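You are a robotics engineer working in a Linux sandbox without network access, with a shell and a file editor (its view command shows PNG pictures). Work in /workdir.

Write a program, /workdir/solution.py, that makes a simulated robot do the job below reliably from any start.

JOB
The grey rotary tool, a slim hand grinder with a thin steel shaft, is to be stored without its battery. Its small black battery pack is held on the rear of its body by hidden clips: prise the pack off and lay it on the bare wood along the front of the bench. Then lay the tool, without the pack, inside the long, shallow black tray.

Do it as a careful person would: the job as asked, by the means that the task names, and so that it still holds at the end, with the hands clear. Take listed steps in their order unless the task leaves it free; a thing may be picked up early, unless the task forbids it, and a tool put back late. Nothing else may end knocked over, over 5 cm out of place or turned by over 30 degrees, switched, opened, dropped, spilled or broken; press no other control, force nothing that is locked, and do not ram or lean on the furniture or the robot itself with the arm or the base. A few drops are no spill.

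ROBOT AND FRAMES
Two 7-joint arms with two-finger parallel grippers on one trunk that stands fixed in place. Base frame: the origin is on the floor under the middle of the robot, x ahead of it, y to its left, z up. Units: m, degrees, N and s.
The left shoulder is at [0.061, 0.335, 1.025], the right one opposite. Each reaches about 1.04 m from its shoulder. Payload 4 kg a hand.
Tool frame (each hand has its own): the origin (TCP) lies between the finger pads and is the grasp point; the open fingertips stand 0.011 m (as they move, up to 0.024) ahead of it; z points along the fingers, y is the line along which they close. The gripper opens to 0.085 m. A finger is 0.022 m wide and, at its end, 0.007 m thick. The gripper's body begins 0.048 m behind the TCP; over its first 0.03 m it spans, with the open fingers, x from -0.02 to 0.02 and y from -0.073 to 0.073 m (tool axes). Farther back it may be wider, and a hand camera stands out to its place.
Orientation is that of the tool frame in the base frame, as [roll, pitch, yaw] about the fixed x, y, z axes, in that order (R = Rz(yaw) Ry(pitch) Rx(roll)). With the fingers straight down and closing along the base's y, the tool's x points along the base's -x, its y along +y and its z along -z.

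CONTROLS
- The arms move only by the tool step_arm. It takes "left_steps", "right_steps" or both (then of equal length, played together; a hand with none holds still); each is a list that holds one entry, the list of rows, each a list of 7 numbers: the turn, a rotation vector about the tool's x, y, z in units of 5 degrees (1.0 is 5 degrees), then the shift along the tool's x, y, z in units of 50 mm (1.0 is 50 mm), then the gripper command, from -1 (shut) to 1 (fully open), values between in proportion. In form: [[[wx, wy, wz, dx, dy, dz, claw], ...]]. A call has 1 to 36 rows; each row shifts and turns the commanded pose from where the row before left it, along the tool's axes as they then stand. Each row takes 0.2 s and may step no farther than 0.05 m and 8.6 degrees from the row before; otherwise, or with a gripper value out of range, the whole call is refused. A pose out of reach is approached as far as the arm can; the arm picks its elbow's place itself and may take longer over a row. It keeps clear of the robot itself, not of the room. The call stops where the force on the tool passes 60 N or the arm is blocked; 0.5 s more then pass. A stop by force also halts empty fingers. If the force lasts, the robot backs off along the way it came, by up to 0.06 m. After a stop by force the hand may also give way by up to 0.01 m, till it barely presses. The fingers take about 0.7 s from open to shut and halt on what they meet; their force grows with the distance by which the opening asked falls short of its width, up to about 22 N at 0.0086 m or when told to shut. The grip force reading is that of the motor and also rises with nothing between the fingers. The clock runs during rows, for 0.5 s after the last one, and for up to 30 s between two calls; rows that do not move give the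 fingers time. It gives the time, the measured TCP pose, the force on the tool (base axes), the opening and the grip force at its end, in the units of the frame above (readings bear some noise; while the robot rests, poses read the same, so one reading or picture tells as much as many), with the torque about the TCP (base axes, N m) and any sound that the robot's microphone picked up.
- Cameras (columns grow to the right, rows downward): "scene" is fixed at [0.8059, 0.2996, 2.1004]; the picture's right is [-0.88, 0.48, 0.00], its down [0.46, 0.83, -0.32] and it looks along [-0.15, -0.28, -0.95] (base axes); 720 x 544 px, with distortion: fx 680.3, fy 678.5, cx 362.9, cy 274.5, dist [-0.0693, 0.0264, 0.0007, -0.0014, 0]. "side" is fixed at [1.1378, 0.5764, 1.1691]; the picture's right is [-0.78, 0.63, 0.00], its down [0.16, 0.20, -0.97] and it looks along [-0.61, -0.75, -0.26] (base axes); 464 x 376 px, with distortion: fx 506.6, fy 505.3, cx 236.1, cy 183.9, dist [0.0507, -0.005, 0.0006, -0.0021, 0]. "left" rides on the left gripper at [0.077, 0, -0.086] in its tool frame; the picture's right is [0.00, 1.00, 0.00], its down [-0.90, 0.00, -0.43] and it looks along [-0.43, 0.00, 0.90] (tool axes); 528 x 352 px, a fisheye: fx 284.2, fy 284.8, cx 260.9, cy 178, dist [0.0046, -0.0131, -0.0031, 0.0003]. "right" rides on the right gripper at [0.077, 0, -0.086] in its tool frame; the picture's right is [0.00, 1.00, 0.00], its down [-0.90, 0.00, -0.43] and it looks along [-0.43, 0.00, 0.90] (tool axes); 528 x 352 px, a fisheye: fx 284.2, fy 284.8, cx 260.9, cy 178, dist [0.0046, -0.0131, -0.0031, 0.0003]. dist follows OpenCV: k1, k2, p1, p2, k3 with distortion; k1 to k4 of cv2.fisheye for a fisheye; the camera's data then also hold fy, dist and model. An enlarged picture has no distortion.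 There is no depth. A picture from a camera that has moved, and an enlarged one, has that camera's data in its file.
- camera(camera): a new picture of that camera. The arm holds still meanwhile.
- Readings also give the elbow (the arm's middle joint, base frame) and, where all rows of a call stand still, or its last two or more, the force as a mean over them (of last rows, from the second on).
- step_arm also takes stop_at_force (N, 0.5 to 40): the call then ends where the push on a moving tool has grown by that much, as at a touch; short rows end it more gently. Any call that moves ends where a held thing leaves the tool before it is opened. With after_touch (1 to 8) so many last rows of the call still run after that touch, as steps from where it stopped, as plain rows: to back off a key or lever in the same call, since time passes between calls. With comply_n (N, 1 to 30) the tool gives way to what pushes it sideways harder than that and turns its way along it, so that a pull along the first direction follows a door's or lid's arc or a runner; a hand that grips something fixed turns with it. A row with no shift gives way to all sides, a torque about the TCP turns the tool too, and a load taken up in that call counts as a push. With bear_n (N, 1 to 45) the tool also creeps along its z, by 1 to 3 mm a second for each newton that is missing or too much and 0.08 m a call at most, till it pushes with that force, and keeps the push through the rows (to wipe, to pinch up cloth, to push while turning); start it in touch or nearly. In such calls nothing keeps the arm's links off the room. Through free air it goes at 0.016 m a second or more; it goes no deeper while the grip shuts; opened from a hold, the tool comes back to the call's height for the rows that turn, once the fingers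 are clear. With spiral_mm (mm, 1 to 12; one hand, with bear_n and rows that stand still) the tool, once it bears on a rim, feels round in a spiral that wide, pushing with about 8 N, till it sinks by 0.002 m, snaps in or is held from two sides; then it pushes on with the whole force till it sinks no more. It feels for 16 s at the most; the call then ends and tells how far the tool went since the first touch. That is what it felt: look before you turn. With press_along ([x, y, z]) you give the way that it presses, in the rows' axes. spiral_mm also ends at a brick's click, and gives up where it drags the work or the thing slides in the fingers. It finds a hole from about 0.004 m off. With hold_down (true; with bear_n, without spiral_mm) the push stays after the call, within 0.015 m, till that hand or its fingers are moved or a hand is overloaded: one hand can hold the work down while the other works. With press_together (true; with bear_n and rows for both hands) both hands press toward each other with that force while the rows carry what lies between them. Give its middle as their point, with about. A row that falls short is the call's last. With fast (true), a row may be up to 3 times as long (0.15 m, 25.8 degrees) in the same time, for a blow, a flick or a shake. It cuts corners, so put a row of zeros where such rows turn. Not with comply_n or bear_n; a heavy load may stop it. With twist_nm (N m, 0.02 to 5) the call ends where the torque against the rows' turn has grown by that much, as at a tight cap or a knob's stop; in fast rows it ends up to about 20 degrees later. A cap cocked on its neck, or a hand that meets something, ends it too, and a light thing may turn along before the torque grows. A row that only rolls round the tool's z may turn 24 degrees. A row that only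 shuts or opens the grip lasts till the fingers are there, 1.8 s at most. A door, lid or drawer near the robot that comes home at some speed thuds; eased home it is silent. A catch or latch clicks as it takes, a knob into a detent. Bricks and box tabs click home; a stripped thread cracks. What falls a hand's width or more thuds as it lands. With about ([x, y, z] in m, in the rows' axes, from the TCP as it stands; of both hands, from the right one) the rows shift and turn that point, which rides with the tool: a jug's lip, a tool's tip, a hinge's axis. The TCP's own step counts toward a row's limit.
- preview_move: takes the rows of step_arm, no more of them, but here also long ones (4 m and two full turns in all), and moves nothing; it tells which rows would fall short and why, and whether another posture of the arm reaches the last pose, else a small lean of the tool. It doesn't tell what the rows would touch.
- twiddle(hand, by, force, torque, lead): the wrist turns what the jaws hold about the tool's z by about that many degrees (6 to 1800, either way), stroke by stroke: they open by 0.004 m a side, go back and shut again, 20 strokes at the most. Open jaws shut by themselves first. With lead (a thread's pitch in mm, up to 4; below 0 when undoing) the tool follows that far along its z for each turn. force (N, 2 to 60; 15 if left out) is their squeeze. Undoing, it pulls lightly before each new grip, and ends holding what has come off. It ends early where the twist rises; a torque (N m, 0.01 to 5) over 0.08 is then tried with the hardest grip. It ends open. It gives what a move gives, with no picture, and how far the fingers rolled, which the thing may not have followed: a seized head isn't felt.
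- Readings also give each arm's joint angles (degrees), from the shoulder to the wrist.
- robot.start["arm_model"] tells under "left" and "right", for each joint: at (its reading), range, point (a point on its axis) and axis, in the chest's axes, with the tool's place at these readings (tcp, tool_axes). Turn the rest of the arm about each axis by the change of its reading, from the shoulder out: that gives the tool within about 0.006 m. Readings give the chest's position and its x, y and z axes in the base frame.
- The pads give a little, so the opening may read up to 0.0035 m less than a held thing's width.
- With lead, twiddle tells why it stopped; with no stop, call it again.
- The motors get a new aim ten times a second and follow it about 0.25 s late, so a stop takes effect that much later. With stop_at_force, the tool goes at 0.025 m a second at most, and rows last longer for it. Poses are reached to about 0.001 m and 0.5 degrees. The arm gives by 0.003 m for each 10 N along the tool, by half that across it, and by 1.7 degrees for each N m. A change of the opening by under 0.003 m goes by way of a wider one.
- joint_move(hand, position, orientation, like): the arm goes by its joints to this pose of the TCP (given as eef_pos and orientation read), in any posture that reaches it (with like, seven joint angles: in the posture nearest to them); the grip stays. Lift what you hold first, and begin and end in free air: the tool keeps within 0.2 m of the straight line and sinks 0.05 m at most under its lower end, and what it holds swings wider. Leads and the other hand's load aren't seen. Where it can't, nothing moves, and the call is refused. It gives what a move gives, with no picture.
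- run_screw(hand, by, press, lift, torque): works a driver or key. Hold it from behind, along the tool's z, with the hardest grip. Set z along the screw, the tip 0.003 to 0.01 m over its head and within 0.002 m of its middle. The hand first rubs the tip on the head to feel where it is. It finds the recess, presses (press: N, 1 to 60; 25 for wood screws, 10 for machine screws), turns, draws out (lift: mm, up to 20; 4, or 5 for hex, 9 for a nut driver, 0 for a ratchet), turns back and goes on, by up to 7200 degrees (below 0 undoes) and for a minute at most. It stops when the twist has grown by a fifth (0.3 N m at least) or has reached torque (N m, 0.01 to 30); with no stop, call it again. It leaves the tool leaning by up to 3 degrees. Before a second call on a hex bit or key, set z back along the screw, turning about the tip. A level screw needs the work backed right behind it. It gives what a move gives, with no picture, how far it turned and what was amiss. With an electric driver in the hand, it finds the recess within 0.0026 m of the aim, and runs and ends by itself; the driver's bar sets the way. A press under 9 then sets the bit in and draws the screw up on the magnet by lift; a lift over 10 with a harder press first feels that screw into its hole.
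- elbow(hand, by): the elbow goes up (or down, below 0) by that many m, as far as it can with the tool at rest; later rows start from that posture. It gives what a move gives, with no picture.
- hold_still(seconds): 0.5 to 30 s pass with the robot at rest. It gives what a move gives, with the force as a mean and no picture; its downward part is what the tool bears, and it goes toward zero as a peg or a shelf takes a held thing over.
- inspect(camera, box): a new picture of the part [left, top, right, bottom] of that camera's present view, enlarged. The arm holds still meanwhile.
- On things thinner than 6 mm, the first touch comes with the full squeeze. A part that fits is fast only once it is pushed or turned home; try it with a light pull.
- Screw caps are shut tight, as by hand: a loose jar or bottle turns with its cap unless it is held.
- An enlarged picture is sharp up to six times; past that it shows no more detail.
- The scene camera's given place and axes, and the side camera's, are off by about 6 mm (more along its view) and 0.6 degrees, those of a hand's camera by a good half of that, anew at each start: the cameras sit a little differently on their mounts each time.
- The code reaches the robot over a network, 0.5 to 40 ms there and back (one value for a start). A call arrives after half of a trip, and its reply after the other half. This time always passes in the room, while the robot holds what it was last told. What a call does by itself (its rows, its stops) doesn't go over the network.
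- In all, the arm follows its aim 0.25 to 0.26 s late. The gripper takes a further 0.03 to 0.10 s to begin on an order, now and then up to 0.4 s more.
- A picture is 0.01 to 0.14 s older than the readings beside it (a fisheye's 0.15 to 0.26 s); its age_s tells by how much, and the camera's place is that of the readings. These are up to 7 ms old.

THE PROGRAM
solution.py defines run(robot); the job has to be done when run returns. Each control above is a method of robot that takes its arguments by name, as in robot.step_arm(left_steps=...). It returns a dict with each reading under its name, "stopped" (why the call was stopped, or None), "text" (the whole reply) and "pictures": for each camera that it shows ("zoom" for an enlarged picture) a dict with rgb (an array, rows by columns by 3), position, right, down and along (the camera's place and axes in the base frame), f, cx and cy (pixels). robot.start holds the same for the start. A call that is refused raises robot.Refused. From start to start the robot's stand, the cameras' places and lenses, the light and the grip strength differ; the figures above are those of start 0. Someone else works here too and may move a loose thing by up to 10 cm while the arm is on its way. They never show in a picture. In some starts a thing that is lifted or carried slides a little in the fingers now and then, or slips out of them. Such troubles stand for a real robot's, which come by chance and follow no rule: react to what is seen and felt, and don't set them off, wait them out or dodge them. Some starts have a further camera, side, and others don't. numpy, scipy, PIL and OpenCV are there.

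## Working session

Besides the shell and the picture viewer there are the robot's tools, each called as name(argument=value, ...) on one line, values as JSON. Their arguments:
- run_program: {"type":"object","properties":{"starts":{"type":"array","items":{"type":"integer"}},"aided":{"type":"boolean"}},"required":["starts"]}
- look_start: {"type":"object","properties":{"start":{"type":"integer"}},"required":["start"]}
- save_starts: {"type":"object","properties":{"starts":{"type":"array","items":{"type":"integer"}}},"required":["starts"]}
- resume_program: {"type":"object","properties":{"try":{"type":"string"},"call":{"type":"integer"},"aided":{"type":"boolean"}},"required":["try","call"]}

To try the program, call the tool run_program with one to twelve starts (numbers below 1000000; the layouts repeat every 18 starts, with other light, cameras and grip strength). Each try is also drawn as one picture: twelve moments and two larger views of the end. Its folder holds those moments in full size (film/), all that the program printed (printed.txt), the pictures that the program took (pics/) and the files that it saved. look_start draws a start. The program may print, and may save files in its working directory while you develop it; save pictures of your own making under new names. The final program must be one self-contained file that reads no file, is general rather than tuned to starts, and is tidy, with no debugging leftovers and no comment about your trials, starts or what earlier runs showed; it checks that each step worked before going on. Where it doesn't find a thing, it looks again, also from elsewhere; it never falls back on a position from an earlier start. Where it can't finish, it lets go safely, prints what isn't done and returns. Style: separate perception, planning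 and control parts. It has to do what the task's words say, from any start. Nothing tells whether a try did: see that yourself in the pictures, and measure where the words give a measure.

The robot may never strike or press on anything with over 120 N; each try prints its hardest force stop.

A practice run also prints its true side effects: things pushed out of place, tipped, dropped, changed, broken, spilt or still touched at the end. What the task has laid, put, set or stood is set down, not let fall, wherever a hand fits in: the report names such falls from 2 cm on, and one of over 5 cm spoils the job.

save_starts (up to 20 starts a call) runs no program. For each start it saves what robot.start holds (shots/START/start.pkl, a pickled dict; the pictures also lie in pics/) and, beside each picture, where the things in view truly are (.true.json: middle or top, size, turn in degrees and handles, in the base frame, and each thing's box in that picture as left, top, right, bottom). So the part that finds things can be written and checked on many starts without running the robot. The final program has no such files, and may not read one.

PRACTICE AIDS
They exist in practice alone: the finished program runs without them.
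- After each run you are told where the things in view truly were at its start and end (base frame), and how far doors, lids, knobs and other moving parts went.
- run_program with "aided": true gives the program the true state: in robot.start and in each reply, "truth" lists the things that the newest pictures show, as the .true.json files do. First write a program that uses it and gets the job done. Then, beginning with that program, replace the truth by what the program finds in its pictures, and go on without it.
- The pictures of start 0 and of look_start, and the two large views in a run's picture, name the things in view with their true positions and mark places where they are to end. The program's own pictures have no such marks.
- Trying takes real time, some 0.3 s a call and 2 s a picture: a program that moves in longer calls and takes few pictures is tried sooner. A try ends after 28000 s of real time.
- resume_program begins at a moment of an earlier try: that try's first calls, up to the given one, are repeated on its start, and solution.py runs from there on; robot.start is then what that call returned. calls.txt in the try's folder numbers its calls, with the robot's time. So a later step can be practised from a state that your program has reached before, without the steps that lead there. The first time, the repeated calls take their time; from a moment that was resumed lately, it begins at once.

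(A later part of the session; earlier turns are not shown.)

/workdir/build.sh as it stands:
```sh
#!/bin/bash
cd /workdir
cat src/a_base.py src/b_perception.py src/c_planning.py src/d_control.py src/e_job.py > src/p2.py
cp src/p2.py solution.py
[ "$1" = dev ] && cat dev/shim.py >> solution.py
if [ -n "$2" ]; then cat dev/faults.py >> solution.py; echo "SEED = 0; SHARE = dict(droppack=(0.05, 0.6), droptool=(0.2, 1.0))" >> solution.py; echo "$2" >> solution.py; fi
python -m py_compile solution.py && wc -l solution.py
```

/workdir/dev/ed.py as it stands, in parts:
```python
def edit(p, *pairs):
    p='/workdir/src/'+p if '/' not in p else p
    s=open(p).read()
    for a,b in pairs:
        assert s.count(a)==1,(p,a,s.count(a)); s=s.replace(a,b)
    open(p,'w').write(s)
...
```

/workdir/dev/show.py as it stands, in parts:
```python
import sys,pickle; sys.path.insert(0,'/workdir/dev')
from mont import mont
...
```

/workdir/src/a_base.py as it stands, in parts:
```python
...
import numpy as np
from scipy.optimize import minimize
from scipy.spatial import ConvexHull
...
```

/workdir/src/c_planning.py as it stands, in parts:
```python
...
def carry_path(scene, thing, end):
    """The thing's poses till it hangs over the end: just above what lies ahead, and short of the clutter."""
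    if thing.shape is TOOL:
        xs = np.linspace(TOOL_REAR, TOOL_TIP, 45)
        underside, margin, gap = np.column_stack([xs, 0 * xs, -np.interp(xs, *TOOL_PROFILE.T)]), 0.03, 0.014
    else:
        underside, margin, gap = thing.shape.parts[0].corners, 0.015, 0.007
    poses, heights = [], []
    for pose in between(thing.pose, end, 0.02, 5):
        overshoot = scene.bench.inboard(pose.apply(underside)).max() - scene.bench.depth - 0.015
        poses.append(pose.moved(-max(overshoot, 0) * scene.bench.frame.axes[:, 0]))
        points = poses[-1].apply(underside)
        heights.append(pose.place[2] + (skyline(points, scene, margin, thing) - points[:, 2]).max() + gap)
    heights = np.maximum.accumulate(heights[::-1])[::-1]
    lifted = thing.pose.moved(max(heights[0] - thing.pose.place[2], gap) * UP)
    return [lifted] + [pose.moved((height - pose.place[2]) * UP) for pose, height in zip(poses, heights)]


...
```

View /workdir/runs/015_start10/film.png

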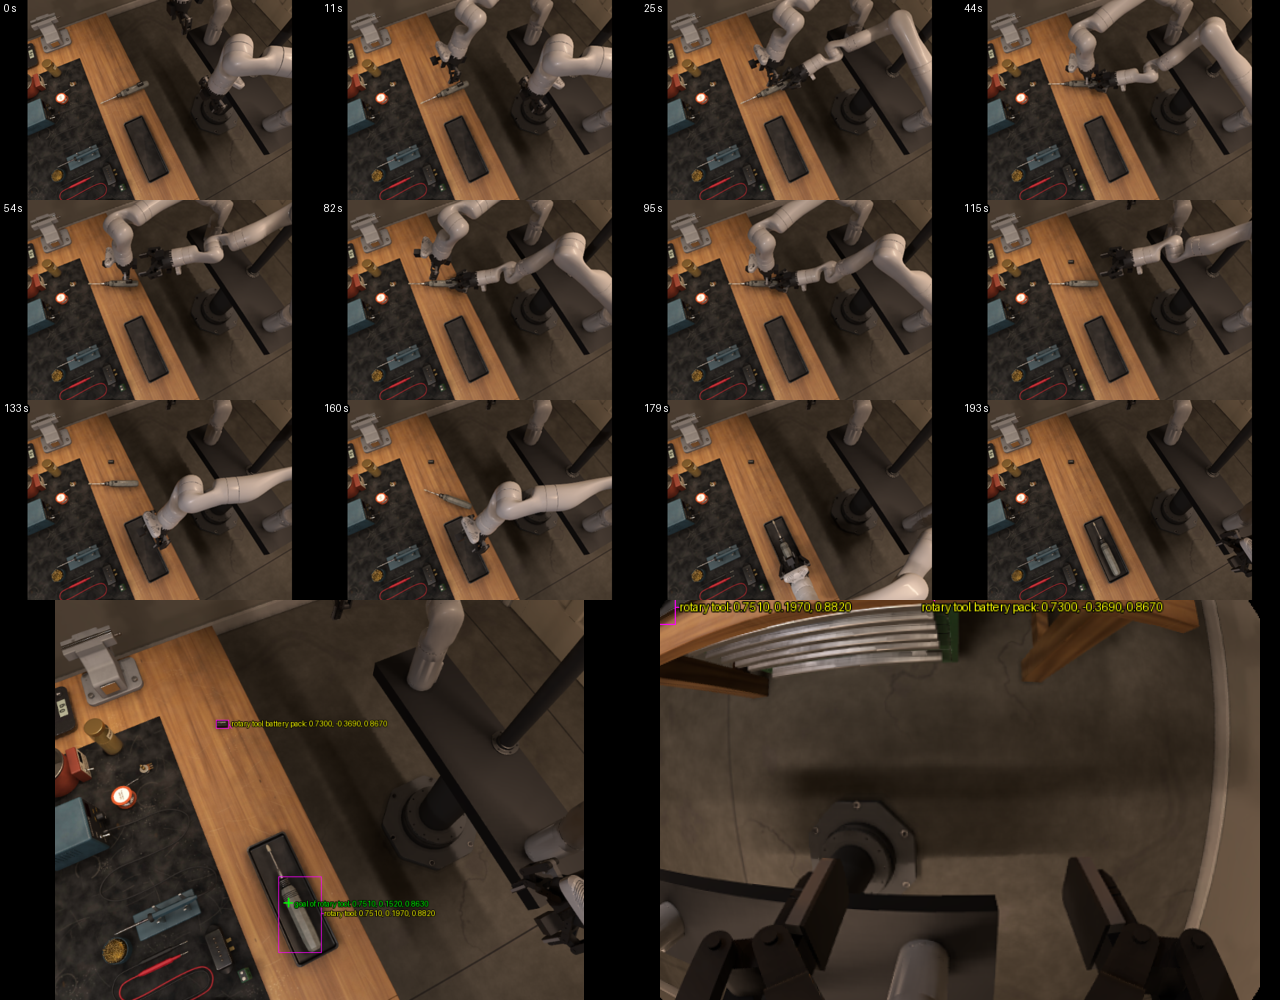

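```bash
cd /workdir; python - <<'EOF'
import sys; sys.path.insert(0,'/workdir/dev'); from ed import *
edit('c_planning.py',('    heights = np.maximum.accumulate(heights[::-1])[::-1]\n','    heights = maximum_filter1d(heights, 3)\n'),
("just above what lies ahead, and short of the clutter","just above what lies below, and short of the clutter"))
edit('a_base.py',('from scipy.optimize','from scipy.ndimage import maximum_filter1d\nfrom scipy.optimize'))
EOF
./build.sh dev "FAULTS = dict(shove1=1, shove2=1)"
```

```text
1567 solution.py
```

run_program(starts=[14,15,16,17,18,19], aided=true)

```text
start 14: the program ran to its end; ended at 192 s after 120 calls; force stops 0; side effects: none; picture: runs/016_start14/film.png
truly, at the start (base frame, m): rotary tool middle [0.686, -0.15, 0.877], turned 180.0 degrees; bench front strip top [0.755, 0.45, 0.86], turned -90.0 degrees; black tool tray top [0.75, 0.15, 0.863], turned -90.0 degrees; rotary tool battery pack middle [0.642, -0.15, 0.901], turned 180.0 degrees; black tool tray middle [0.75, 0.15, 0.869], turned -90.0 degrees; rotary tool switch middle [0.713, -0.15, 0.897], slid to 0.0 (shut 0.0, open 0.012)
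truly, at the end (base frame, m): rotary tool middle [0.753, 0.198, 0.881], turned 90.0 degrees; bench front strip top [0.755, 0.45, 0.86], turned -90.0 degrees; black tool tray top [0.75, 0.15, 0.863], turned -90.0 degrees; rotary tool battery pack middle [0.728, -0.371, 0.867], turned 154.0 degrees
truly, parts that move: rotary tool switch slides from 0 (shut) to 12 (open) mm: 0 at the start, 0 to 0 on the way, 0 at the end; rotary tool spindle turns from 0 (shut) to 360 (open) degrees: 0 at the start, 0 to 0 on the way, -0 at the end; top tool chest drawer slides from 0 (shut) to 375 (open) mm: 0 at the start, 0 to 0 on the way, 0 at the end; heat dial turns from 0 (shut) to 180 (open) degrees: 0 at the start, 0 to 0 on the way, 0 at the end; spare pot's shaft turns from 0 (shut) to 300 (open) degrees: 0 at the start, 0 to 0 on the way, 0 at the end; soldering station switch turns from -20 (shut) to 20 (open) degrees: -20 at the start, -20 to -20 on the way, -20 at the end; glue pot switch turns from -20 (shut) to 20 (open) degrees: -20 at the start, -20 to -20 on the way, -20 at the end; vice jaw slides from 0 (shut) to 80 (open) mm: -0 at the start, -0 to -0 on the way, -0 at the end
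FAULT shove [ 0.688 -0.102  0.876] 21
FAULT shove [ 0.661 -0.281  0.876] -29
Done: the pack lies on the wood and the tool in the tray.
time 191.7

start 15: the program ran to its end; ended at 192 s after 130 calls; force stops 0; side effects: none; picture: runs/016_start15/film.png
truly, at the start (base frame, m): rotary tool middle [0.686, -0.15, 0.877], turned 180.0 degrees; bench front strip top [0.755, 0.45, 0.86], turned -90.0 degrees; black tool tray top [0.75, 0.15, 0.863], turned -90.0 degrees; rotary tool battery pack middle [0.642, -0.15, 0.901], turned 180.0 degrees; rotary tool switch middle [0.713, -0.15, 0.897], slid to 0.0 (shut 0.0, open 0.012); black tool tray middle [0.75, 0.15, 0.869], turned -90.0 degrees
truly, at the end (base frame, m): rotary tool middle [0.753, 0.195, 0.881], turned 90.0 degrees; bench front strip top [0.755, 0.45, 0.86], turned -90.0 degrees; black tool tray top [0.75, 0.15, 0.863], turned -90.0 degrees; rotary tool battery pack middle [0.726, -0.369, 0.867], turned 154.0 degrees
truly, parts that move: rotary tool switch slides from 0 (shut) to 12 (open) mm: 0 at the start, 0 to 0 on the way, 0 at the end; rotary tool spindle turns from 0 (shut) to 360 (open) degrees: 0 at the start, 0 to 0 on the way, -0 at the end; spare pot's shaft turns from 0 (shut) to 300 (open) degrees: 0 at the start, 0 to 0 on the way, 0 at the end; top tool chest drawer slides from 0 (shut) to 375 (open) mm: 0 at the start, 0 to 0 on the way, 0 at the end; soldering station switch turns from -20 (shut) to 20 (open) degrees: -20 at the start, -20 to -20 on the way, -20 at the end; heat dial turns from 0 (shut) to 180 (open) degrees: 0 at the start, 0 to 0 on the way, 0 at the end; glue pot switch turns from -20 (shut) to 20 (open) degrees: -20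 at the start, -20 to -20 on the way, -20 at the end; vice jaw slides from 0 (shut) to 80 (open) mm: -0 at the start, -0 to -0 on the way, -0 at the end
FAULT shove [ 0.716 -0.175  0.877] 1
Setback: the left hand did not get there: out of reach.
FAULT shove [ 0.733 -0.293  0.877] -17
Done: the pack lies on the wood and the tool in the tray.
time 192.3

start 16: the program ran to its end; ended at 177 s after 115 calls; force stops 0; side effects: none; picture: runs/016_start16/film.png
truly, at the start (base frame, m): rotary tool middle [0.686, -0.15, 0.877], turned 180.0 degrees; bench front strip top [0.755, 0.45, 0.86], turned -90.0 degrees; black tool tray top [0.75, 0.15, 0.863], turned -90.0 degrees; rotary tool battery pack middle [0.642, -0.15, 0.901], turned 180.0 degrees; rotary tool switch middle [0.713, -0.15, 0.897], slid to 0.0 (shut 0.0, open 0.012)
truly, at the end (base frame, m): rotary tool middle [0.75, 0.195, 0.881], turned 90.0 degrees; bench front strip top [0.755, 0.45, 0.86], turned -90.0 degrees; black tool tray top [0.75, 0.15, 0.863], turned -90.0 degrees; rotary tool battery pack middle [0.729, -0.371, 0.867], turned 154.0 degrees
truly, parts that move: rotary tool switch slides from 0 (shut) to 12 (open) mm: 0 at the start, 0 to 0 on the way, 0 at the end; rotary tool spindle turns from 0 (shut) to 360 (open) degrees: 0 at the start, 0 to 0 on the way, -0 at the end; soldering station switch turns from -20 (shut) to 20 (open) degrees: -20 at the start, -20 to -20 on the way, -20 at the end; top tool chest drawer slides from 0 (shut) to 375 (open) mm: 0 at the start, 0 to 0 on the way, 0 at the end; heat dial turns from 0 (shut) to 180 (open) degrees: 0 at the start, 0 to 0 on the way, 0 at the end; spare pot's shaft turns from 0 (shut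) to 300 (open) degrees: 0 at the start, 0 to 0 on the way, 0 at the end; glue pot switch turns from -20 (shut) to 20 (open) degrees: -20 at the start, -20 to -20 on the way, -20 at the end; vice jaw slides from 0 (shut) to 80 (open) mm: -0 at the start, -0 to -0 on the way, -0 at the end
FAULT shove [ 0.709 -0.072  0.876] -28
FAULT shove [ 0.681 -0.175  0.876] -20
Done: the pack lies on the wood and the tool in the tray.
time 177.0

start 17: the program ran to its end; ended at 202 s after 143 calls; force stops 0; side effects: none; picture: runs/016_start17/film.png
truly, at the start (base frame, m): rotary tool middle [0.686, -0.15, 0.877], turned 180.0 degrees; bench front strip top [0.755, 0.45, 0.86], turned -90.0 degrees; black tool tray top [0.75, 0.15, 0.863], turned -90.0 degrees; rotary tool battery pack middle [0.642, -0.15, 0.901], turned 180.0 degrees; rotary tool switch middle [0.713, -0.15, 0.897], slid to 0.0 (shut 0.0, open 0.012)
truly, at the end (base frame, m): rotary tool middle [0.752, 0.197, 0.881], turned 90.0 degrees; bench front strip top [0.755, 0.45, 0.86], turned -90.0 degrees; black tool tray top [0.75, 0.15, 0.863], turned -90.0 degrees; rotary tool battery pack middle [0.727, -0.369, 0.867], turned 154.0 degrees
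truly, parts that move: rotary tool switch slides from 0 (shut) to 12 (open) mm: 0 at the start, 0 to 0 on the way, 0 at the end; rotary tool spindle turns from 0 (shut) to 360 (open) degrees: 0 at the start, 0 to 0 on the way, 0 at the end; top tool chest drawer slides from 0 (shut) to 375 (open) mm: 0 at the start, 0 to 0 on the way, 0 at the end; spare pot's shaft turns from 0 (shut) to 300 (open) degrees: 0 at the start, 0 to 0 on the way, 0 at the end; soldering station switch turns from -20 (shut) to 20 (open) degrees: -20 at the start, -20 to -20 on the way, -20 at the end; heat dial turns from 0 (shut) to 180 (open) degrees: 0 at the start, 0 to 0 on the way, 0 at the end; second tool chest drawer slides from 0 (shut) to 375 (open) mm: 0 at the start, 0 to 0 on the way, 0 at the end; third tool chest drawer slides from 0 (shut) to 375 (open) mm: 0 at the start, 0 to 0 on the way, 0 at the end
FAULT shove [ 0.671 -0.103  0.877] -3
Setback: what the right hand held has slipped out.
FAULT shove [ 0.804 -0.165  0.877] -47
Setback: what the left hand held has slipped out.
Setback: what the left hand held has slipped out.
Setback: what the left hand held has slipped out.
Done: the pack lies on the wood and the tool in the tray.
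time 202.1

start 18: the program ran to its end; ended at 221 s after 155 calls; force stops 0; side effects: none; picture: runs/016_start18/film.png
truly, at the start (base frame, m): rotary tool middle [0.736, -0.2, 0.877], turned 180.0 degrees; bench front strip top [0.805, 0.4, 0.86], turned -90.0 degrees; black tool tray top [0.8, 0.1, 0.863], turned -90.0 degrees; rotary tool battery pack middle [0.692, -0.2, 0.901], turned 180.0 degrees; rotary tool switch middle [0.763, -0.2, 0.897], slid to 0.0 (shut 0.0, open 0.012); black tool tray middle [0.8, 0.1, 0.869], turned -90.0 degrees
truly, at the end (base frame, m): rotary tool middle [0.802, 0.054, 0.881], turned -90.0 degrees; bench front strip top [0.805, 0.4, 0.86], turned -90.0 degrees; black tool tray top [0.8, 0.1, 0.863], turned -90.0 degrees
truly, parts that move: rotary tool switch slides from 0 (shut) to 12 (open) mm: 0 at the start, 0 to 0 on the way, 0 at the end; rotary tool spindle turns from 0 (shut) to 360 (open) degrees: 0 at the start, 0 to 0 on the way, -0 at the end; top tool chest drawer slides from 0 (shut) to 375 (open) mm: 0 at the start, 0 to 0 on the way, 0 at the end; soldering station switch turns from -20 (shut) to 20 (open) degrees: -20 at the start, -20 to -20 on the way, -20 at the end; heat dial turns from 0 (shut) to 180 (open) degrees: 0 at the start, 0 to 0 on the way, 0 at the end; spare pot's shaft turns from 0 (shut) to 300 (open) degrees: 0 at the start, 0 to 0 on the way, 0 at the end; second tool chest drawer slides from 0 (shut) to 375 (open) mm: 0 at the start, 0 to 0 on the way, 0 at the end; third tool chest drawer slides from 0 (shut) to 375 (open) mm: 0 at the start, 0 to 0 on the way, 0 at the end
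FAULT shove [ 0.762 -0.279  0.876] 26
FAULT shove [ 0.736 -0.297  0.876] -22
Done: the pack lies on the wood and the tool in the tray.
time 220.9

start 19: the program ran to its end; ended at 178 s after 115 calls; force stops 0; side effects: none; picture: runs/016_start19/film.png
truly, at the start (base frame, m): rotary tool middle [0.736, -0.15, 0.877], turned 180.0 degrees; bench front strip top [0.805, 0.45, 0.86], turned -90.0 degrees; black tool tray top [0.8, 0.15, 0.863], turned -90.0 degrees; rotary tool battery pack middle [0.692, -0.15, 0.901], turned 180.0 degrees; black tool tray middle [0.8, 0.15, 0.869], turned -90.0 degrees; rotary tool switch middle [0.763, -0.15, 0.897], slid to 0.0 (shut 0.0, open 0.012)
truly, at the end (base frame, m): rotary tool middle [0.801, 0.105, 0.881], turned -90.0 degrees; bench front strip top [0.805, 0.45, 0.86], turned -90.0 degrees; black tool tray top [0.8, 0.15, 0.863], turned -90.0 degrees
truly, parts that move: rotary tool switch slides from 0 (shut) to 12 (open) mm: 0 at the start, 0 to 0 on the way, 0 at the end; rotary tool spindle turns from 0 (shut) to 360 (open) degrees: 0 at the start, 0 to 0 on the way, -0 at the end; top tool chest drawer slides from 0 (shut) to 375 (open) mm: 0 at the start, 0 to 0 on the way, 0 at the end; heat dial turns from 0 (shut) to 180 (open) degrees: 0 at the start, 0 to 0 on the way, 0 at the end; spare pot's shaft turns from 0 (shut) to 300 (open) degrees: 0 at the start, 0 to 0 on the way, 0 at the end; soldering station switch turns from -20 (shut) to 20 (open) degrees: -20 at the start, -20 to -20 on the way, -20 at the end; glue pot switch turns from -20 (shut) to 20 (open) degrees: -20 at the start, -20 to -20 on the way, -20 at the end; vice jaw slides from 0 (shut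) to 80 (open) mm: -0 at the start, -0 to -0 on the way, -0 at the end
FAULT shove [ 0.755 -0.101  0.877] -27
FAULT shove [ 0.775 -0.269  0.877] -9
Done: the pack lies on the wood and the tool in the tray.
time 178.3
```

```bash
cd /workdir; sed -n '/FAULT shove \[ 0.804/,$p' runs/016_start17/log.txt | grep -v -E "preview|untwist|look_at/|park|find_t|plan_tr" | cut -c1-210; echo; grep -B6 -A12 "Setback" runs/016_start15/log.txt | cut -c1-330
```

```text
FAULT shove [ 0.804 -0.165  0.877] -47
     camera_offset [ 0.00369328  0.00207757 -0.00028142] 0.1s
 101.2 hover/bring/travel l [0.715, -0.2029, 0.9498] F [0.2, 0.3, 0.6] w 0.0665 j [35, 55, -22, 56, 54, 36, -51] 
  pic 15 left track_tool/view/view tool [0.725, -0.208, 0.877] 154/0 pack [0.727, -0.369, 0.867] 154/0 tray [0.75, 0.15, 0.869] -90/0
 103.7 transfer_tool/take/move l [0.7159, -0.2025, 0.9497] F [-0.6, -0.3, 0.5] w 0.0665 j [35, 56, -22, 56, 54, 36, -50] 
 106.7 transfer_tool/take/feel_toward l [0.7174, -0.2022, 0.8913] F [0.4, -0.1, -0.1] w 0.0665 j [37, 59, -16, 59, 56, 29, -58] 
 108.2 take/shut_on/set_opening l [0.7174, -0.2023, 0.8917] F [-0.23, -0.03, 0.14] w 0.0342 j [37, 59, -16, 59, 56, 29, -58] 
  pic 16 left track_tool/view/view tool [0.726, -0.206, 0.877] 155/0 pack [0.727, -0.369, 0.867] 154/0 tray [0.75, 0.15, 0.869] -90/0
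 111.5 shove/transfer_tool/move l [0.7687, -0.1643, 0.9182] F [-2.1, -0.6, 8.3] w 0.0001 j [15, 65, -47, 52, 48, 30, -7] 
Setback: what the left hand held has slipped out.
 112.6 <module>/let_go/release l [0.7706, -0.1622, 0.9323] F [-0.1, 0.8, 1.7] w 0.0001 j [15, 65, -47, 50, 47, 33, -6] ['stopped in row 3 (left hand): the held thing left the tool; the commanded pose is now the
 120.0 hover/bring/travel l [0.7675, -0.1554, 0.9465] F [-0.1, 1.1, 0.3] w 0.0659 j [20, 60, -38, 54, 52, 33, -26] 
  pic 19 left track_tool/view/view tool [0.774, -0.163, 0.877] 143/0 pack [0.727, -0.369, 0.867] 154/0 tray [0.75, 0.15, 0.869] -90/0
 122.1 transfer_tool/take/move l [0.7649, -0.1571, 0.9464] F [-0.6, 0.1, -0.3] w 0.0659 j [20, 60, -38, 54, 52, 33, -26] 
 125.0 transfer_tool/take/feel_toward l [0.7632, -0.1576, 0.8919] F [0.0, 0.2, 0.7] w 0.0659 j [21, 62, -33, 58, 54, 26, -32] 
 126.5 take/shut_on/set_opening l [0.7634, -0.1574, 0.8921] F [0.18, 0.19, 0.18] w 0.0339 j [21, 62, -33, 58, 54, 26, -32] 
  pic 20 left track_tool/view/view tool [0.773, -0.164, 0.877] 143/0 pack [0.727, -0.369, 0.867] 154/0 tray [0.75, 0.15, 0.869] -90/0
 130.7 store_tool/transfer_tool/move l [0.7608, -0.0143, 0.9236] F [1.0, 3.2, -0.5] w 0.0 j [-10, 66, -65, 67, 48, 34, 14] ['stopped in row 11 (left hand): the held thing left the tool; the commanded pose is no
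Setback: what the left hand held has slipped out.
 132.2 <module>/let_go/release l [0.746, 0.0012, 0.9785] F [-0.2, -0.7, -0.2] w 0.0 j [-12, 62, -68, 68, 44, 38, 15] 
 141.7 hover/bring/travel l [0.76, -0.103, 0.9449] F [0.0, -0.3, 0.4] w 0.0665 j [9, 58, -45, 62, 46, 29, -10] 
  pic 24 left track_tool/view/view tool [0.769, -0.11, 0.877] 135/0 pack [0.727, -0.369, 0.867] 154/0 tray [0.75, 0.15, 0.869] -90/0
 143.8 transfer_tool/take/move l [0.762, -0.1012, 0.9458] F [0.4, 0.5, 0.0] w 0.0665 j [8, 58, -45, 62, 46, 29, -9] 
 146.7 transfer_tool/take/feel_toward l [0.7624, -0.1015, 0.8899] F [0.1, -0.4, 0.3] w 0.0665 j [9, 62, -42, 65, 50, 23, -12] 
 147.6 transfer_tool/take/move l [0.7613, -0.1015, 0.8931] F [0.1, 0.4, 0.4] w 0.0665 j [9, 61, -41, 66, 50, 21, -14] 
 149.1 take/shut_on/set_opening l [0.7612, -0.1017, 0.8932] F [-0.06, -0.06, 0.08] w 0.0339 j [9, 61, -42, 66, 50, 22, -14] 
  pic 25 left track_tool/view/view tool [0.769, -0.109, 0.877] 135/0 pack [0.727, -0.369, 0.867] 154/0 tray [0.75, 0.15, 0.869] -90/0
 152.7 store_tool/transfer_tool/move l [0.758, -0.0358, 0.9271] F [0.8, 0.6, 0.6] w 0.0002 j [-6, 63, -59, 67, 46, 30, 10] ['stopped in row 7 (left hand): the held thing left the tool; the commanded pose is now
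Setback: what the left hand held has slipped out.
 154.2 <module>/let_go/release l [0.7464, -0.0161, 0.9816] F [0.3, 0.4, 0.4] w 0.0002 j [-9, 58, -62, 68, 43, 34, 11] 
 164.4 hover/bring/travel l [0.7582, -0.1045, 0.946] F [-0.2, -0.1, -0.1] w 0.0665 j [10, 57, -43, 63, 44, 28, -10] 
  pic 29 left track_tool/view/view tool [0.768, -0.11, 0.877] 136/0 pack [0.727, -0.369, 0.867] 154/0 tray [0.75, 0.15, 0.869] -90/0
 166.5 transfer_tool/take/move l [0.7597, -0.1015, 0.9459] F [-0.3, -0.7, 0.2] w 0.0665 j [9, 57, -43, 63, 44, 28, -10] 
 169.4 transfer_tool/take/feel_toward l [0.7618, -0.1018, 0.8927] F [1.0, 0.4, -0.6] w 0.0665 j [10, 60, -39, 66, 46, 21, -12] 
 170.3 transfer_tool/take/move l [0.7605, -0.1015, 0.8916] F [-0.2, 0.0, 0.3] w 0.0665 j [11, 60, -38, 66, 46, 21, -12] 
 172.0 take/shut_on/set_opening l [0.7604, -0.1014, 0.8917] F [-0.21, 0.02, 0.16] w 0.0339 j [11, 60, -38, 66, 46, 21, -12] 
  pic 30 left track_tool/view/view tool [0.768, -0.109, 0.877] 136/0 pack [0.727, -0.369, 0.867] 154/0 tray [0.75, 0.15, 0.869] -90/0
 177.7 store_tool/transfer_tool/move l [0.7489, 0.2074, 0.9228] F [-0.2, 1.3, -2.5] w 0.0339 j [-21, 79, -82, 33, 34, 85, 78] 
  pic 31 left check_over_target/view/view tool [0.749, 0.196, 0.908] 90/0 pack [0.727, -0.369, 0.867] 154/0 tray [0.75, 0.15, 0.869] -90/0
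     find_held_tool [0.7483 0.1988 0.903 ] h -89.5 rise 2.6 rate 0.60 ERR [-0.7 -1.2 -4.8] 0.5 0.1s
 179.2 store_tool/transfer_tool/move l [0.7518, 0.2068, 0.9232] F [0.2, -0.6, -3.0] w 0.0339 j [-18, 78, -80, 29, 35, 88, 79] 
 181.2 transfer_tool/set_down/feel_toward l [0.7515, 0.2065, 0.8972] F [0.5, 0.2, -1.7] w 0.0339 j [-20, 81, -82, 33, 36, 84, 78] ["stopped in row 3 (left hand): the force on the tool changed by as much as was 
 182.6 transfer_tool/release/set_opening l [0.7516, 0.2065, 0.8975] F [-0.18, -0.36, -0.27] w 0.0495 j [-20, 81, -82, 33, 36, 84, 79] 
 184.1 store_tool/transfer_tool/release l [0.7515, 0.2276, 0.9528] F [-0.1, 0.8, -1.1] w 0.0495 j [-19, 77, -82, 25, 34, 92, 80] 
     tool_margin 0.01094789720321765 0.0s
  pic 33 scene check_from_afar/overhead/view tool [0.752, 0.197, 0.881] 90/0 pack [0.727, -0.369, 0.867] 154/0 tray [0.75, 0.15, 0.869] -90/0
     find_loose_pack None 1.3s
     tool_margin 0.01004465584225403 0.0s
     find_loose_pack [ 0.7262 -0.3686  0.8667] h 153.7 rise 0.0 rate 0.77 ERR [-0.8  0.4 -0.3] -0.3 size [32. 20. 14.] 1.2s
Done: the pack lies on the wood and the tool in the tray.
time 202.1

     find_seated_pack [ 0.6759 -0.1773  0.9008] h 2.6 rise 0.0 rate 0.67 ERR [ 0.9  0.7 -0.2] 0.6 size [32. 20. 14.] 0.0s
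  preview left hand would fall short: row 22, 23, 24 (row 22: joint 7 at its end (1 is at the shoulder); short by 0.011 m and 3.0 degrees; another posture of the arm reaches the la
  preview left hand would fall short: row 10, 11, 12, 13, 14, 15, 16, 17, 18 (row 10: the arm would meet the robot's body; short by 0.032 m and 10.0 degrees; another posture of the
  preview left hand would fall short: row 11, 12, 13, 14, 15, 16, 17, 18, 19, 20 (row 11: the arm would meet the robot's body; short by 0.025 m and 8.0 degrees; another posture of 
  preview left hand would fall short: row 12, 13, 14, 15, 16, 17, 18, 19, 20, 21, 22 (row 12: the arm would meet the robot's body; short by 0.007 m and 2.0 degrees; another posture
  61.3 hold_tool/reach_behind_tool/travel l [0.5822, -0.1815, 0.9032] F [-0.4, -0.4, -0.1] w 0.0685 j [66, 59, 1, 79, 92, 60, 45] 
Setback: the left hand did not get there: out of reach.
  62.8 <module>/let_go/release l [0.5187, -0.1824, 0.9279] F [-0.4, -0.5, 0.2] w 0.0685 j [72, 54, -1, 85, 89, 65, 44] 
  68.4 bring/park/travel l [0.3917, 0.3958, 1.1268] F [-0.1, -0.2, -0.4] w 0.0853 j [24, -10, 32, 101, 3, 73, 7] 
  pic 11 right look_at/view/view tool [0.719, -0.176, 0.877] -178/0 pack [0.675, -0.178, 0.901] -178/0 tray [0.75, 0.15, 0.869] -90/0
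     find_tool [ 0.716  -0.1761  0.8768] h 1.7 rise 0.0 rate 0.70 ERR [ 1.   0.  -0.2] -0.3 1.2s
     find_seated_pack [ 0.676  -0.1777  0.9008] h 1.6 rise 0.0 rate 0.67 ERR [ 1.   0.3 -0.2] -0.4 size [32. 20. 14.] 0.0s
  preview left hand would fall short: row 16, 17, 18, 19, 20, 21, 22, 23, 24 (row 16: the arm would meet the robot's body; short by 0.008 m and 2.0 degrees; another posture of the 
  preview left hand would fall short: row 10, 11, 12, 13, 14, 15, 16, 17, 18, 19 (row 10: the arm would meet the robot's body; short by 0.011 m and 4.0 degrees; another posture of 
  preview left hand would fall short: row 11, 12, 13, 14, 15, 16, 17, 18, 19, 20 (row 11: the arm would meet the robot's body; short by 0.024 m and 7.0 degrees; another posture of 
  preview left hand would fall short: row 11, 12, 13, 14, 15, 16, 17, 18, 19, 20, 21 (row 11: the arm would meet the robot's body; short by 0.006 m and 2.0 degrees; another posture
  75.6 hold_tool/reach_behind_tool/travel l [0.5911, -0.1811, 0.9026] F [-0.3, -0.4, -0.1] w 0.0682 j [69, 59, 7, 79, 89, 56, 46] 
  pic 12 right track_tool/view/view tool [0.719, -0.176, 0.877] -178/0 pack [0.675, -0.178, 0.901] -178/0 tray [0.75, 0.15, 0.869] -90/0
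     find_tool [ 0.7162 -0.1762  0.8768] h 1.7 rise 0.0 rate 0.71 ERR [ 1.2 -0.1 -0.2] -0.3 1.1s
```

```bash
cd /workdir; tail -32 runs/014_start5/log.txt | grep -v preview | cut -c1-180; for f in runs/01[2456]_*/log.txt; do grep -E "find_held|check_over_target" $f | cut -c1-120 | sed -e 's/pack.*//' -e 's/check_over_target.view.view//' | paste - - ; done
```

```text
  pic 11 left look_at/view/view tool [0.726, -0.206, 0.877] 156/0 pack [0.733, -0.367, 0.867] 156/0 tray [0.75, 0.15, 0.869] -90/0
     find_tray [0.751  0.1508 0.8695] h 89.8 rise 0.0 rate 0.69 ERR [1.  0.8 0.5] -0.2 0.5s
     plan_transfers (5, [('left', 0.066, [-0.0065, 0.0, 0.015], [0.71, 0.0, -0.71], [0.751, 0.2, 0.88], [0.0, 0.0, 1.0], -90), ('left', 0.066, [-0.004, 0.0, 0.0164], [0.5, 0.0, -0.
  80.9 hover/bring/travel l [0.7172, -0.2048, 0.9523] F [0.8, 0.5, 1.1] w 0.0664 j [41, 54, -7, 55, 37, 32, -43] 
  pic 12 left track_tool/view/view tool [0.726, -0.206, 0.877] 156/0 pack [0.733, -0.367, 0.867] 156/0 tray [0.75, 0.15, 0.869] -90/0
     find_tool [ 0.722  -0.2044  0.8775] h -24.3 rise 0.0 rate 0.65 ERR [-0.3 -0.1  0.5] -0.3 1.3s
  83.1 transfer_tool/take/move l [0.7167, -0.1999, 0.9512] F [-0.1, 0.5, 0.8] w 0.0664 j [41, 54, -7, 56, 36, 32, -43] 
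  86.2 transfer_tool/take/feel_toward l [0.7163, -0.2022, 0.8914] F [0.1, 1.3, -0.6] w 0.0664 j [43, 58, -3, 59, 40, 25, -51] 
  87.7 take/shut_on/set_opening l [0.7163, -0.2022, 0.8918] F [0.22, 0.01, -0.07] w 0.0341 j [43, 58, -3, 59, 40, 25, -51] 
  pic 13 left track_tool/view/view tool [0.726, -0.206, 0.877] 156/0 pack [0.733, -0.367, 0.867] 156/0 tray [0.75, 0.15, 0.869] -90/0
     find_tool [ 0.7213 -0.2044  0.8775] h -24.3 rise 0.0 rate 0.61 ERR [-1.  -0.   0.5] -0.3 1.4s
  94.6 store_tool/transfer_tool/move l [0.7518, 0.2084, 0.9218] F [0.5, 0.8, -3.2] w 0.0341 j [-20, 79, -80, 29, 32, 87, 80] 
  pic 14 left check_over_target/view/view tool [0.752, 0.198, 0.905] 90/0 pack [0.733, -0.367, 0.867] 156/0 tray [0.75, 0.15, 0.869] -90/0
     find_held_tool [0.7508 0.2068 0.9084] h -90.3 rise 0.4 rate 0.52 ERR [-1.2  4.8  3.4] -0.3 0.2s
     find_tray [0.7503 0.1572 0.8695] h 90.0 rise 0.0 rate 0.70 ERR [0.3 7.2 0.5] -0.0 0.6s
  96.4 store_tool/transfer_tool/move l [0.7513, 0.2002, 0.9227] F [-0.4, -0.4, -3.7] w 0.0341 j [-19, 79, -80, 30, 32, 86, 79] 
  98.3 transfer_tool/set_down/feel_toward l [0.752, 0.2009, 0.8985] F [-0.2, 0.7, -0.7] w 0.0341 j [-20, 81, -82, 32, 34, 84, 80] ["stopped in row 2 (left hand): the force on the t
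  99.7 transfer_tool/release/set_opening l [0.752, 0.2009, 0.8986] F [0.05, 0.2, -0.31] w 0.0495 j [-20, 81, -82, 32, 34, 84, 80] 
 101.2 store_tool/transfer_tool/release l [0.7516, 0.2208, 0.9545] F [0.4, -0.1, 0.0] w 0.0495 j [-19, 77, -82, 25, 32, 92, 80] 
 104.4 look_at/bring/travel l [0.7181, 0.1512, 1.0184] F [0.5, 0.0, -0.2] w 0.0851 j [-2, 42, -44, 65, 45, 62, -43] 
  pic 15 left look_at/view/view tool [0.752, 0.19, 0.881] 90/0 pack [0.733, -0.367, 0.867] 156/0 tray [0.75, 0.15, 0.869] -90/0
     find_tray [0.7499 0.15   0.8695] h 89.6 rise 0.0 rate 0.65 ERR [-0.1 -0.   0.5] -0.4 0.7s
     find_tool [0.7515 0.1932 0.8805] h -90.7 rise 0.0 rate 0.71 ERR [-0.5 -0.8 -0.5] -0.7 1.5s
     tool_margin 0.0057327885574510185 0.0s
 109.8 park_hands/park/travel l [0.3944, 0.3937, 1.1259] F [0.1, -0.6, 0.4] w 0.0851 j [-74, -10, -48, 99, -14, 74, 28] 
  pic 16 scene check_from_afar/overhead/view tool [0.752, 0.19, 0.881] 90/0 pack [0.733, -0.367, 0.867] 156/0 tray [0.75, 0.15, 0.869] -90/0
     find_tray [0.754  0.1407 0.8695] h 90.4 rise 0.0 rate 0.75 ERR [ 4.  -9.3  0.5] 0.4 0.6s
     find_tool [0.7557 0.185  0.8805] h -89.9 rise 0.0 rate 0.83 ERR [ 3.7 -9.  -0.5] 0.1 1.3s
     find_loose_pack [ 0.7412 -0.3724  0.8675] h 157.3 rise 0.0 rate 0.91 ERR [ 8.2 -5.4  0.5] 1.3 size [32. 20. 14.] 1.3s
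     tool_margin 0.006759616078130692 0.0s
Done: the pack lies on the wood and the tool in the tray.
time 109.8
  pic 23 left  tool [0.799, 0.144, 0.902] 90/8 	     find_held_tool [0.7987 0.1479 0.9039] h -90.2 rise -1.4 rate 0.57 ERR [-0.3 -0.1  1.8] -0.2 0.1s
  pic 14 left  tool [0.801, 0.196, 0.909] 90/8 	     find_held_tool [0.7996 0.201  0.9072] h -90.4 rise 1.0 rate 0.50 ERR [-1.4  1.  -1.7] -0.4 0.1s
  pic 38 left  tool [0.748, 0.195, 0.905] 90/0 	     find_held_tool [0.7481 0.2007 0.9094] h -90.1 rise -2.7 rate 0.54 ERR [0.  1.7 4.2] -0.1 0.1s
  pic 14 left  tool [0.798, 0.196, 0.912] 90/8 	     find_held_tool [0.7977 0.2008 0.9094] h -89.9 rise 1.3 rate 0.57 ERR [-0.3  0.8 -2.5] 0.1 0.1s
  pic 14 left  tool [0.752, 0.194, 0.91] 89/0 	     find_held_tool [0.752  0.1974 0.906 ] h -90.4 rise 2.2 rate 0.54 ERR [-0.  -0.6 -3.8] 0.6 0.2s
  pic 14 left  tool [0.798, 0.147, 0.903] 90/8 	     find_held_tool [0.7986 0.1517 0.9022] h -90.3 rise 0.5 rate 0.60 ERR [ 0.6  0.7 -0.8] -0.3 0.2s
  pic 14 left  tool [0.752, 0.198, 0.905] 90/0 	     find_held_tool [0.7508 0.2068 0.9084] h -90.3 rise 0.4 rate 0.52 ERR [-1.2  4.8  3.4] -0.3 0.2s
  pic 14 left  tool [0.8, 0.147, 0.908] 90/8 	     find_held_tool [0.8006 0.1493 0.9051] h -89.6 rise 2.4 rate 0.54 ERR [ 0.6 -1.7 -2.7] 0.4 0.2s
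  pic 14 left  tool [0.797, 0.195, 0.905] 90/8 	     find_held_tool [0.797  0.1987 0.9023] h -90.2 rise 2.0 rate 0.57 ERR [ 0.  -0.3 -2.5] -0.2 0.2s
  pic 14 left  tool [0.752, 0.2, 0.907] 90/0 	     find_held_tool [0.7521 0.2031 0.9102] h -89.6 rise -1.4 rate 0.61 ERR [ 0.1 -0.9  3.1] 0.4 0.2s
  pic 24 left  tool [0.749, 0.198, 0.909] 91/129 	     find_held_tool [0.7499 0.2024 0.9129] h -89.6 rise -2.8 rate 0.52 ERR [1.  0.4 3.7] -0.6 0.2s
  pic 21 left  tool [0.751, 0.196, 0.91] 91/0 tray [0.75, 0.15, 0.869] -90/0 	     find_held_tool [0.7515 0.1977 0.9025] h -89.6 rise 3.2 rate 0.57 ERR [ 0.5 -2.3 -7.3] -0.6 0.2s
  pic 23 left  tool [0.751, 0.196, 0.907] 90/0 	     find_held_tool [0.7506 0.1996 0.9085] h -90.1 rise -1.0 rate 0.54 ERR [-0.4 -0.4  1.4] -0.1 0.1s
  pic 21 left  tool [0.752, 0.199, 0.908] 89/0 	     find_held_tool [0.7521 0.2043 0.9114] h -90.2 rise -2.1 rate 0.56 ERR [0.1 1.3 3.3] 0.8 0.2s
  pic 23 left  tool [0.747, 0.193, 0.909] 90/0 	     find_held_tool [0.7474 0.1978 0.9056] h -90.2 rise 1.8 rate 0.54 ERR [ 0.4  0.8 -3.3] -0.2 0.2s
  pic 28 left  tool [0.8, 0.196, 0.905] 90/8 	     find_held_tool [0.799  0.2034 0.9064] h -89.8 rise 0.9 rate 0.56 ERR [-1.   3.4  1.4] 0.2 0.2s
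  pic 8 left  tool [0.692, -0.1, 0.938] -159/0 	     find_held_tool [ 0.6888 -0.1015  0.9334] h 21.2 rise 2.7 rate 0.76 ERR [ 0.5 -0.1 -4.4] 0.2 0.2s
  pic 19 left  tool [0.663, -0.281, 0.889] 151/1 	     find_held_tool [ 0.6624 -0.2806  0.8809] h -28.9 rise 3.4 rate 0.65 ERR [ 2.8 -1.6 -7.9] 0.1 0.2s
  pic 26 left  tool [0.752, 0.196, 0.904] 90/0 	     find_held_tool [0.7528 0.1985 0.9041] h -90.2 rise -0.8 rate 0.56 ERR [ 0.8 -1.5  0. ] -0.2 0.1s
  pic 8 left  tool [0.721, -0.174, 0.939] -178/0 	     find_held_tool [ 0.7184 -0.1746  0.9348] h 1.7 rise 0.7 rate 0.66 ERR [ 1.4 -0.5 -4.1] -0.3 0.2s
  pic 20 right  tool [0.727, -0.292, 0.89] 164/0 	     find_held_tool [ 0.7256 -0.2919  0.8885] h -16.6 rise 0.7 rate 0.70 ERR [ 2.5 -1.1 -1.5] -0.6 0.2s
  pic 26 left  tool [0.751, 0.194, 0.905] 90/8 	     find_held_tool [0.7511 0.1976 0.9034] h -90.3 rise 0.6 rate 0.51 ERR [ 0.1 -0.4 -1.6] -0.3 0.2s
  pic 8 left  tool [0.712, -0.074, 0.891] 152/0 	     find_held_tool [ 0.7084 -0.0711  0.889 ] h -27.7 rise 0.5 rate 0.65 ERR [-0.1  1.  -2. ] 0.3 0.2s
  pic 19 left  tool [0.684, -0.176, 0.891] 160/1 	     find_held_tool [ 0.6808 -0.1747  0.8871] h -19.7 rise 1.6 rate 0.66 ERR [ 0.6 -0.  -3.8] 0.3 0.2s
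  pic 25 left  tool [0.748, 0.196, 0.908] 90/1 	     find_held_tool [0.7487 0.2014 0.9064] h -90.2 rise 1.4 rate 0.56 ERR [ 0.7  1.4 -1.5] -0.2 0.2s
  pic 31 left  tool [0.749, 0.196, 0.908] 90/0 	     find_held_tool [0.7483 0.1988 0.903 ] h -89.5 rise 2.6 rate 0.60 ERR [-0.7 -1.2 -4.8] 0.5 0.1s
  pic 6 right  tool [0.763, -0.279, 0.891] -153/0 	     find_held_tool [ 0.7618 -0.2795  0.8876] h 26.4 rise 1.5 rate 0.63 ERR [ 2.4  1.3 -3.3] -0.6 0.2s
  pic 11 right  tool [0.775, -0.218, 0.89] 154/0 	     find_held_tool [ 0.7726 -0.2168  0.8899] h -25.7 rise 0.4 rate 0.64 ERR [ 1.2 -0.6 -0.1] 0.3 0.1s
  pic 21 right  tool [0.738, -0.298, 0.89] 158/0 	     find_held_tool [ 0.7353 -0.2971  0.8887] h -22.0 rise 1.5 rate 0.64 ERR [ 1.1 -0.6 -1.2] -0.0 0.1s
  pic 30 right  tool [0.796, 0.051, 0.908] -90/16 	     find_held_tool [0.7955 0.0473 0.909 ] h 89.9 rise -1.2 rate 0.62 ERR [-0.5  0.3  0.9] -0.1 0.2s
  pic 8 left  tool [0.758, -0.103, 0.892] 153/0 	     find_held_tool [ 0.7545 -0.1022  0.8932] h -26.5 rise -1.5 rate 0.70 ERR [ 0.1 -1.   1.1] 0.5 0.2s
  pic 19 right  tool [0.776, -0.271, 0.886] 171/1 	     find_held_tool [ 0.7737 -0.27    0.8827] h -8.8 rise 1.8 rate 0.66 ERR [ 1.7  0.4 -3.1] 0.2 0.1s
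  pic 25 right  tool [0.796, 0.105, 0.909] -90/16 	     find_held_tool [0.7949 0.1012 0.9107] h 89.7 rise 0.3 rate 0.62 ERR [-1.1  0.2  1.7] -0.3 0.1s
```

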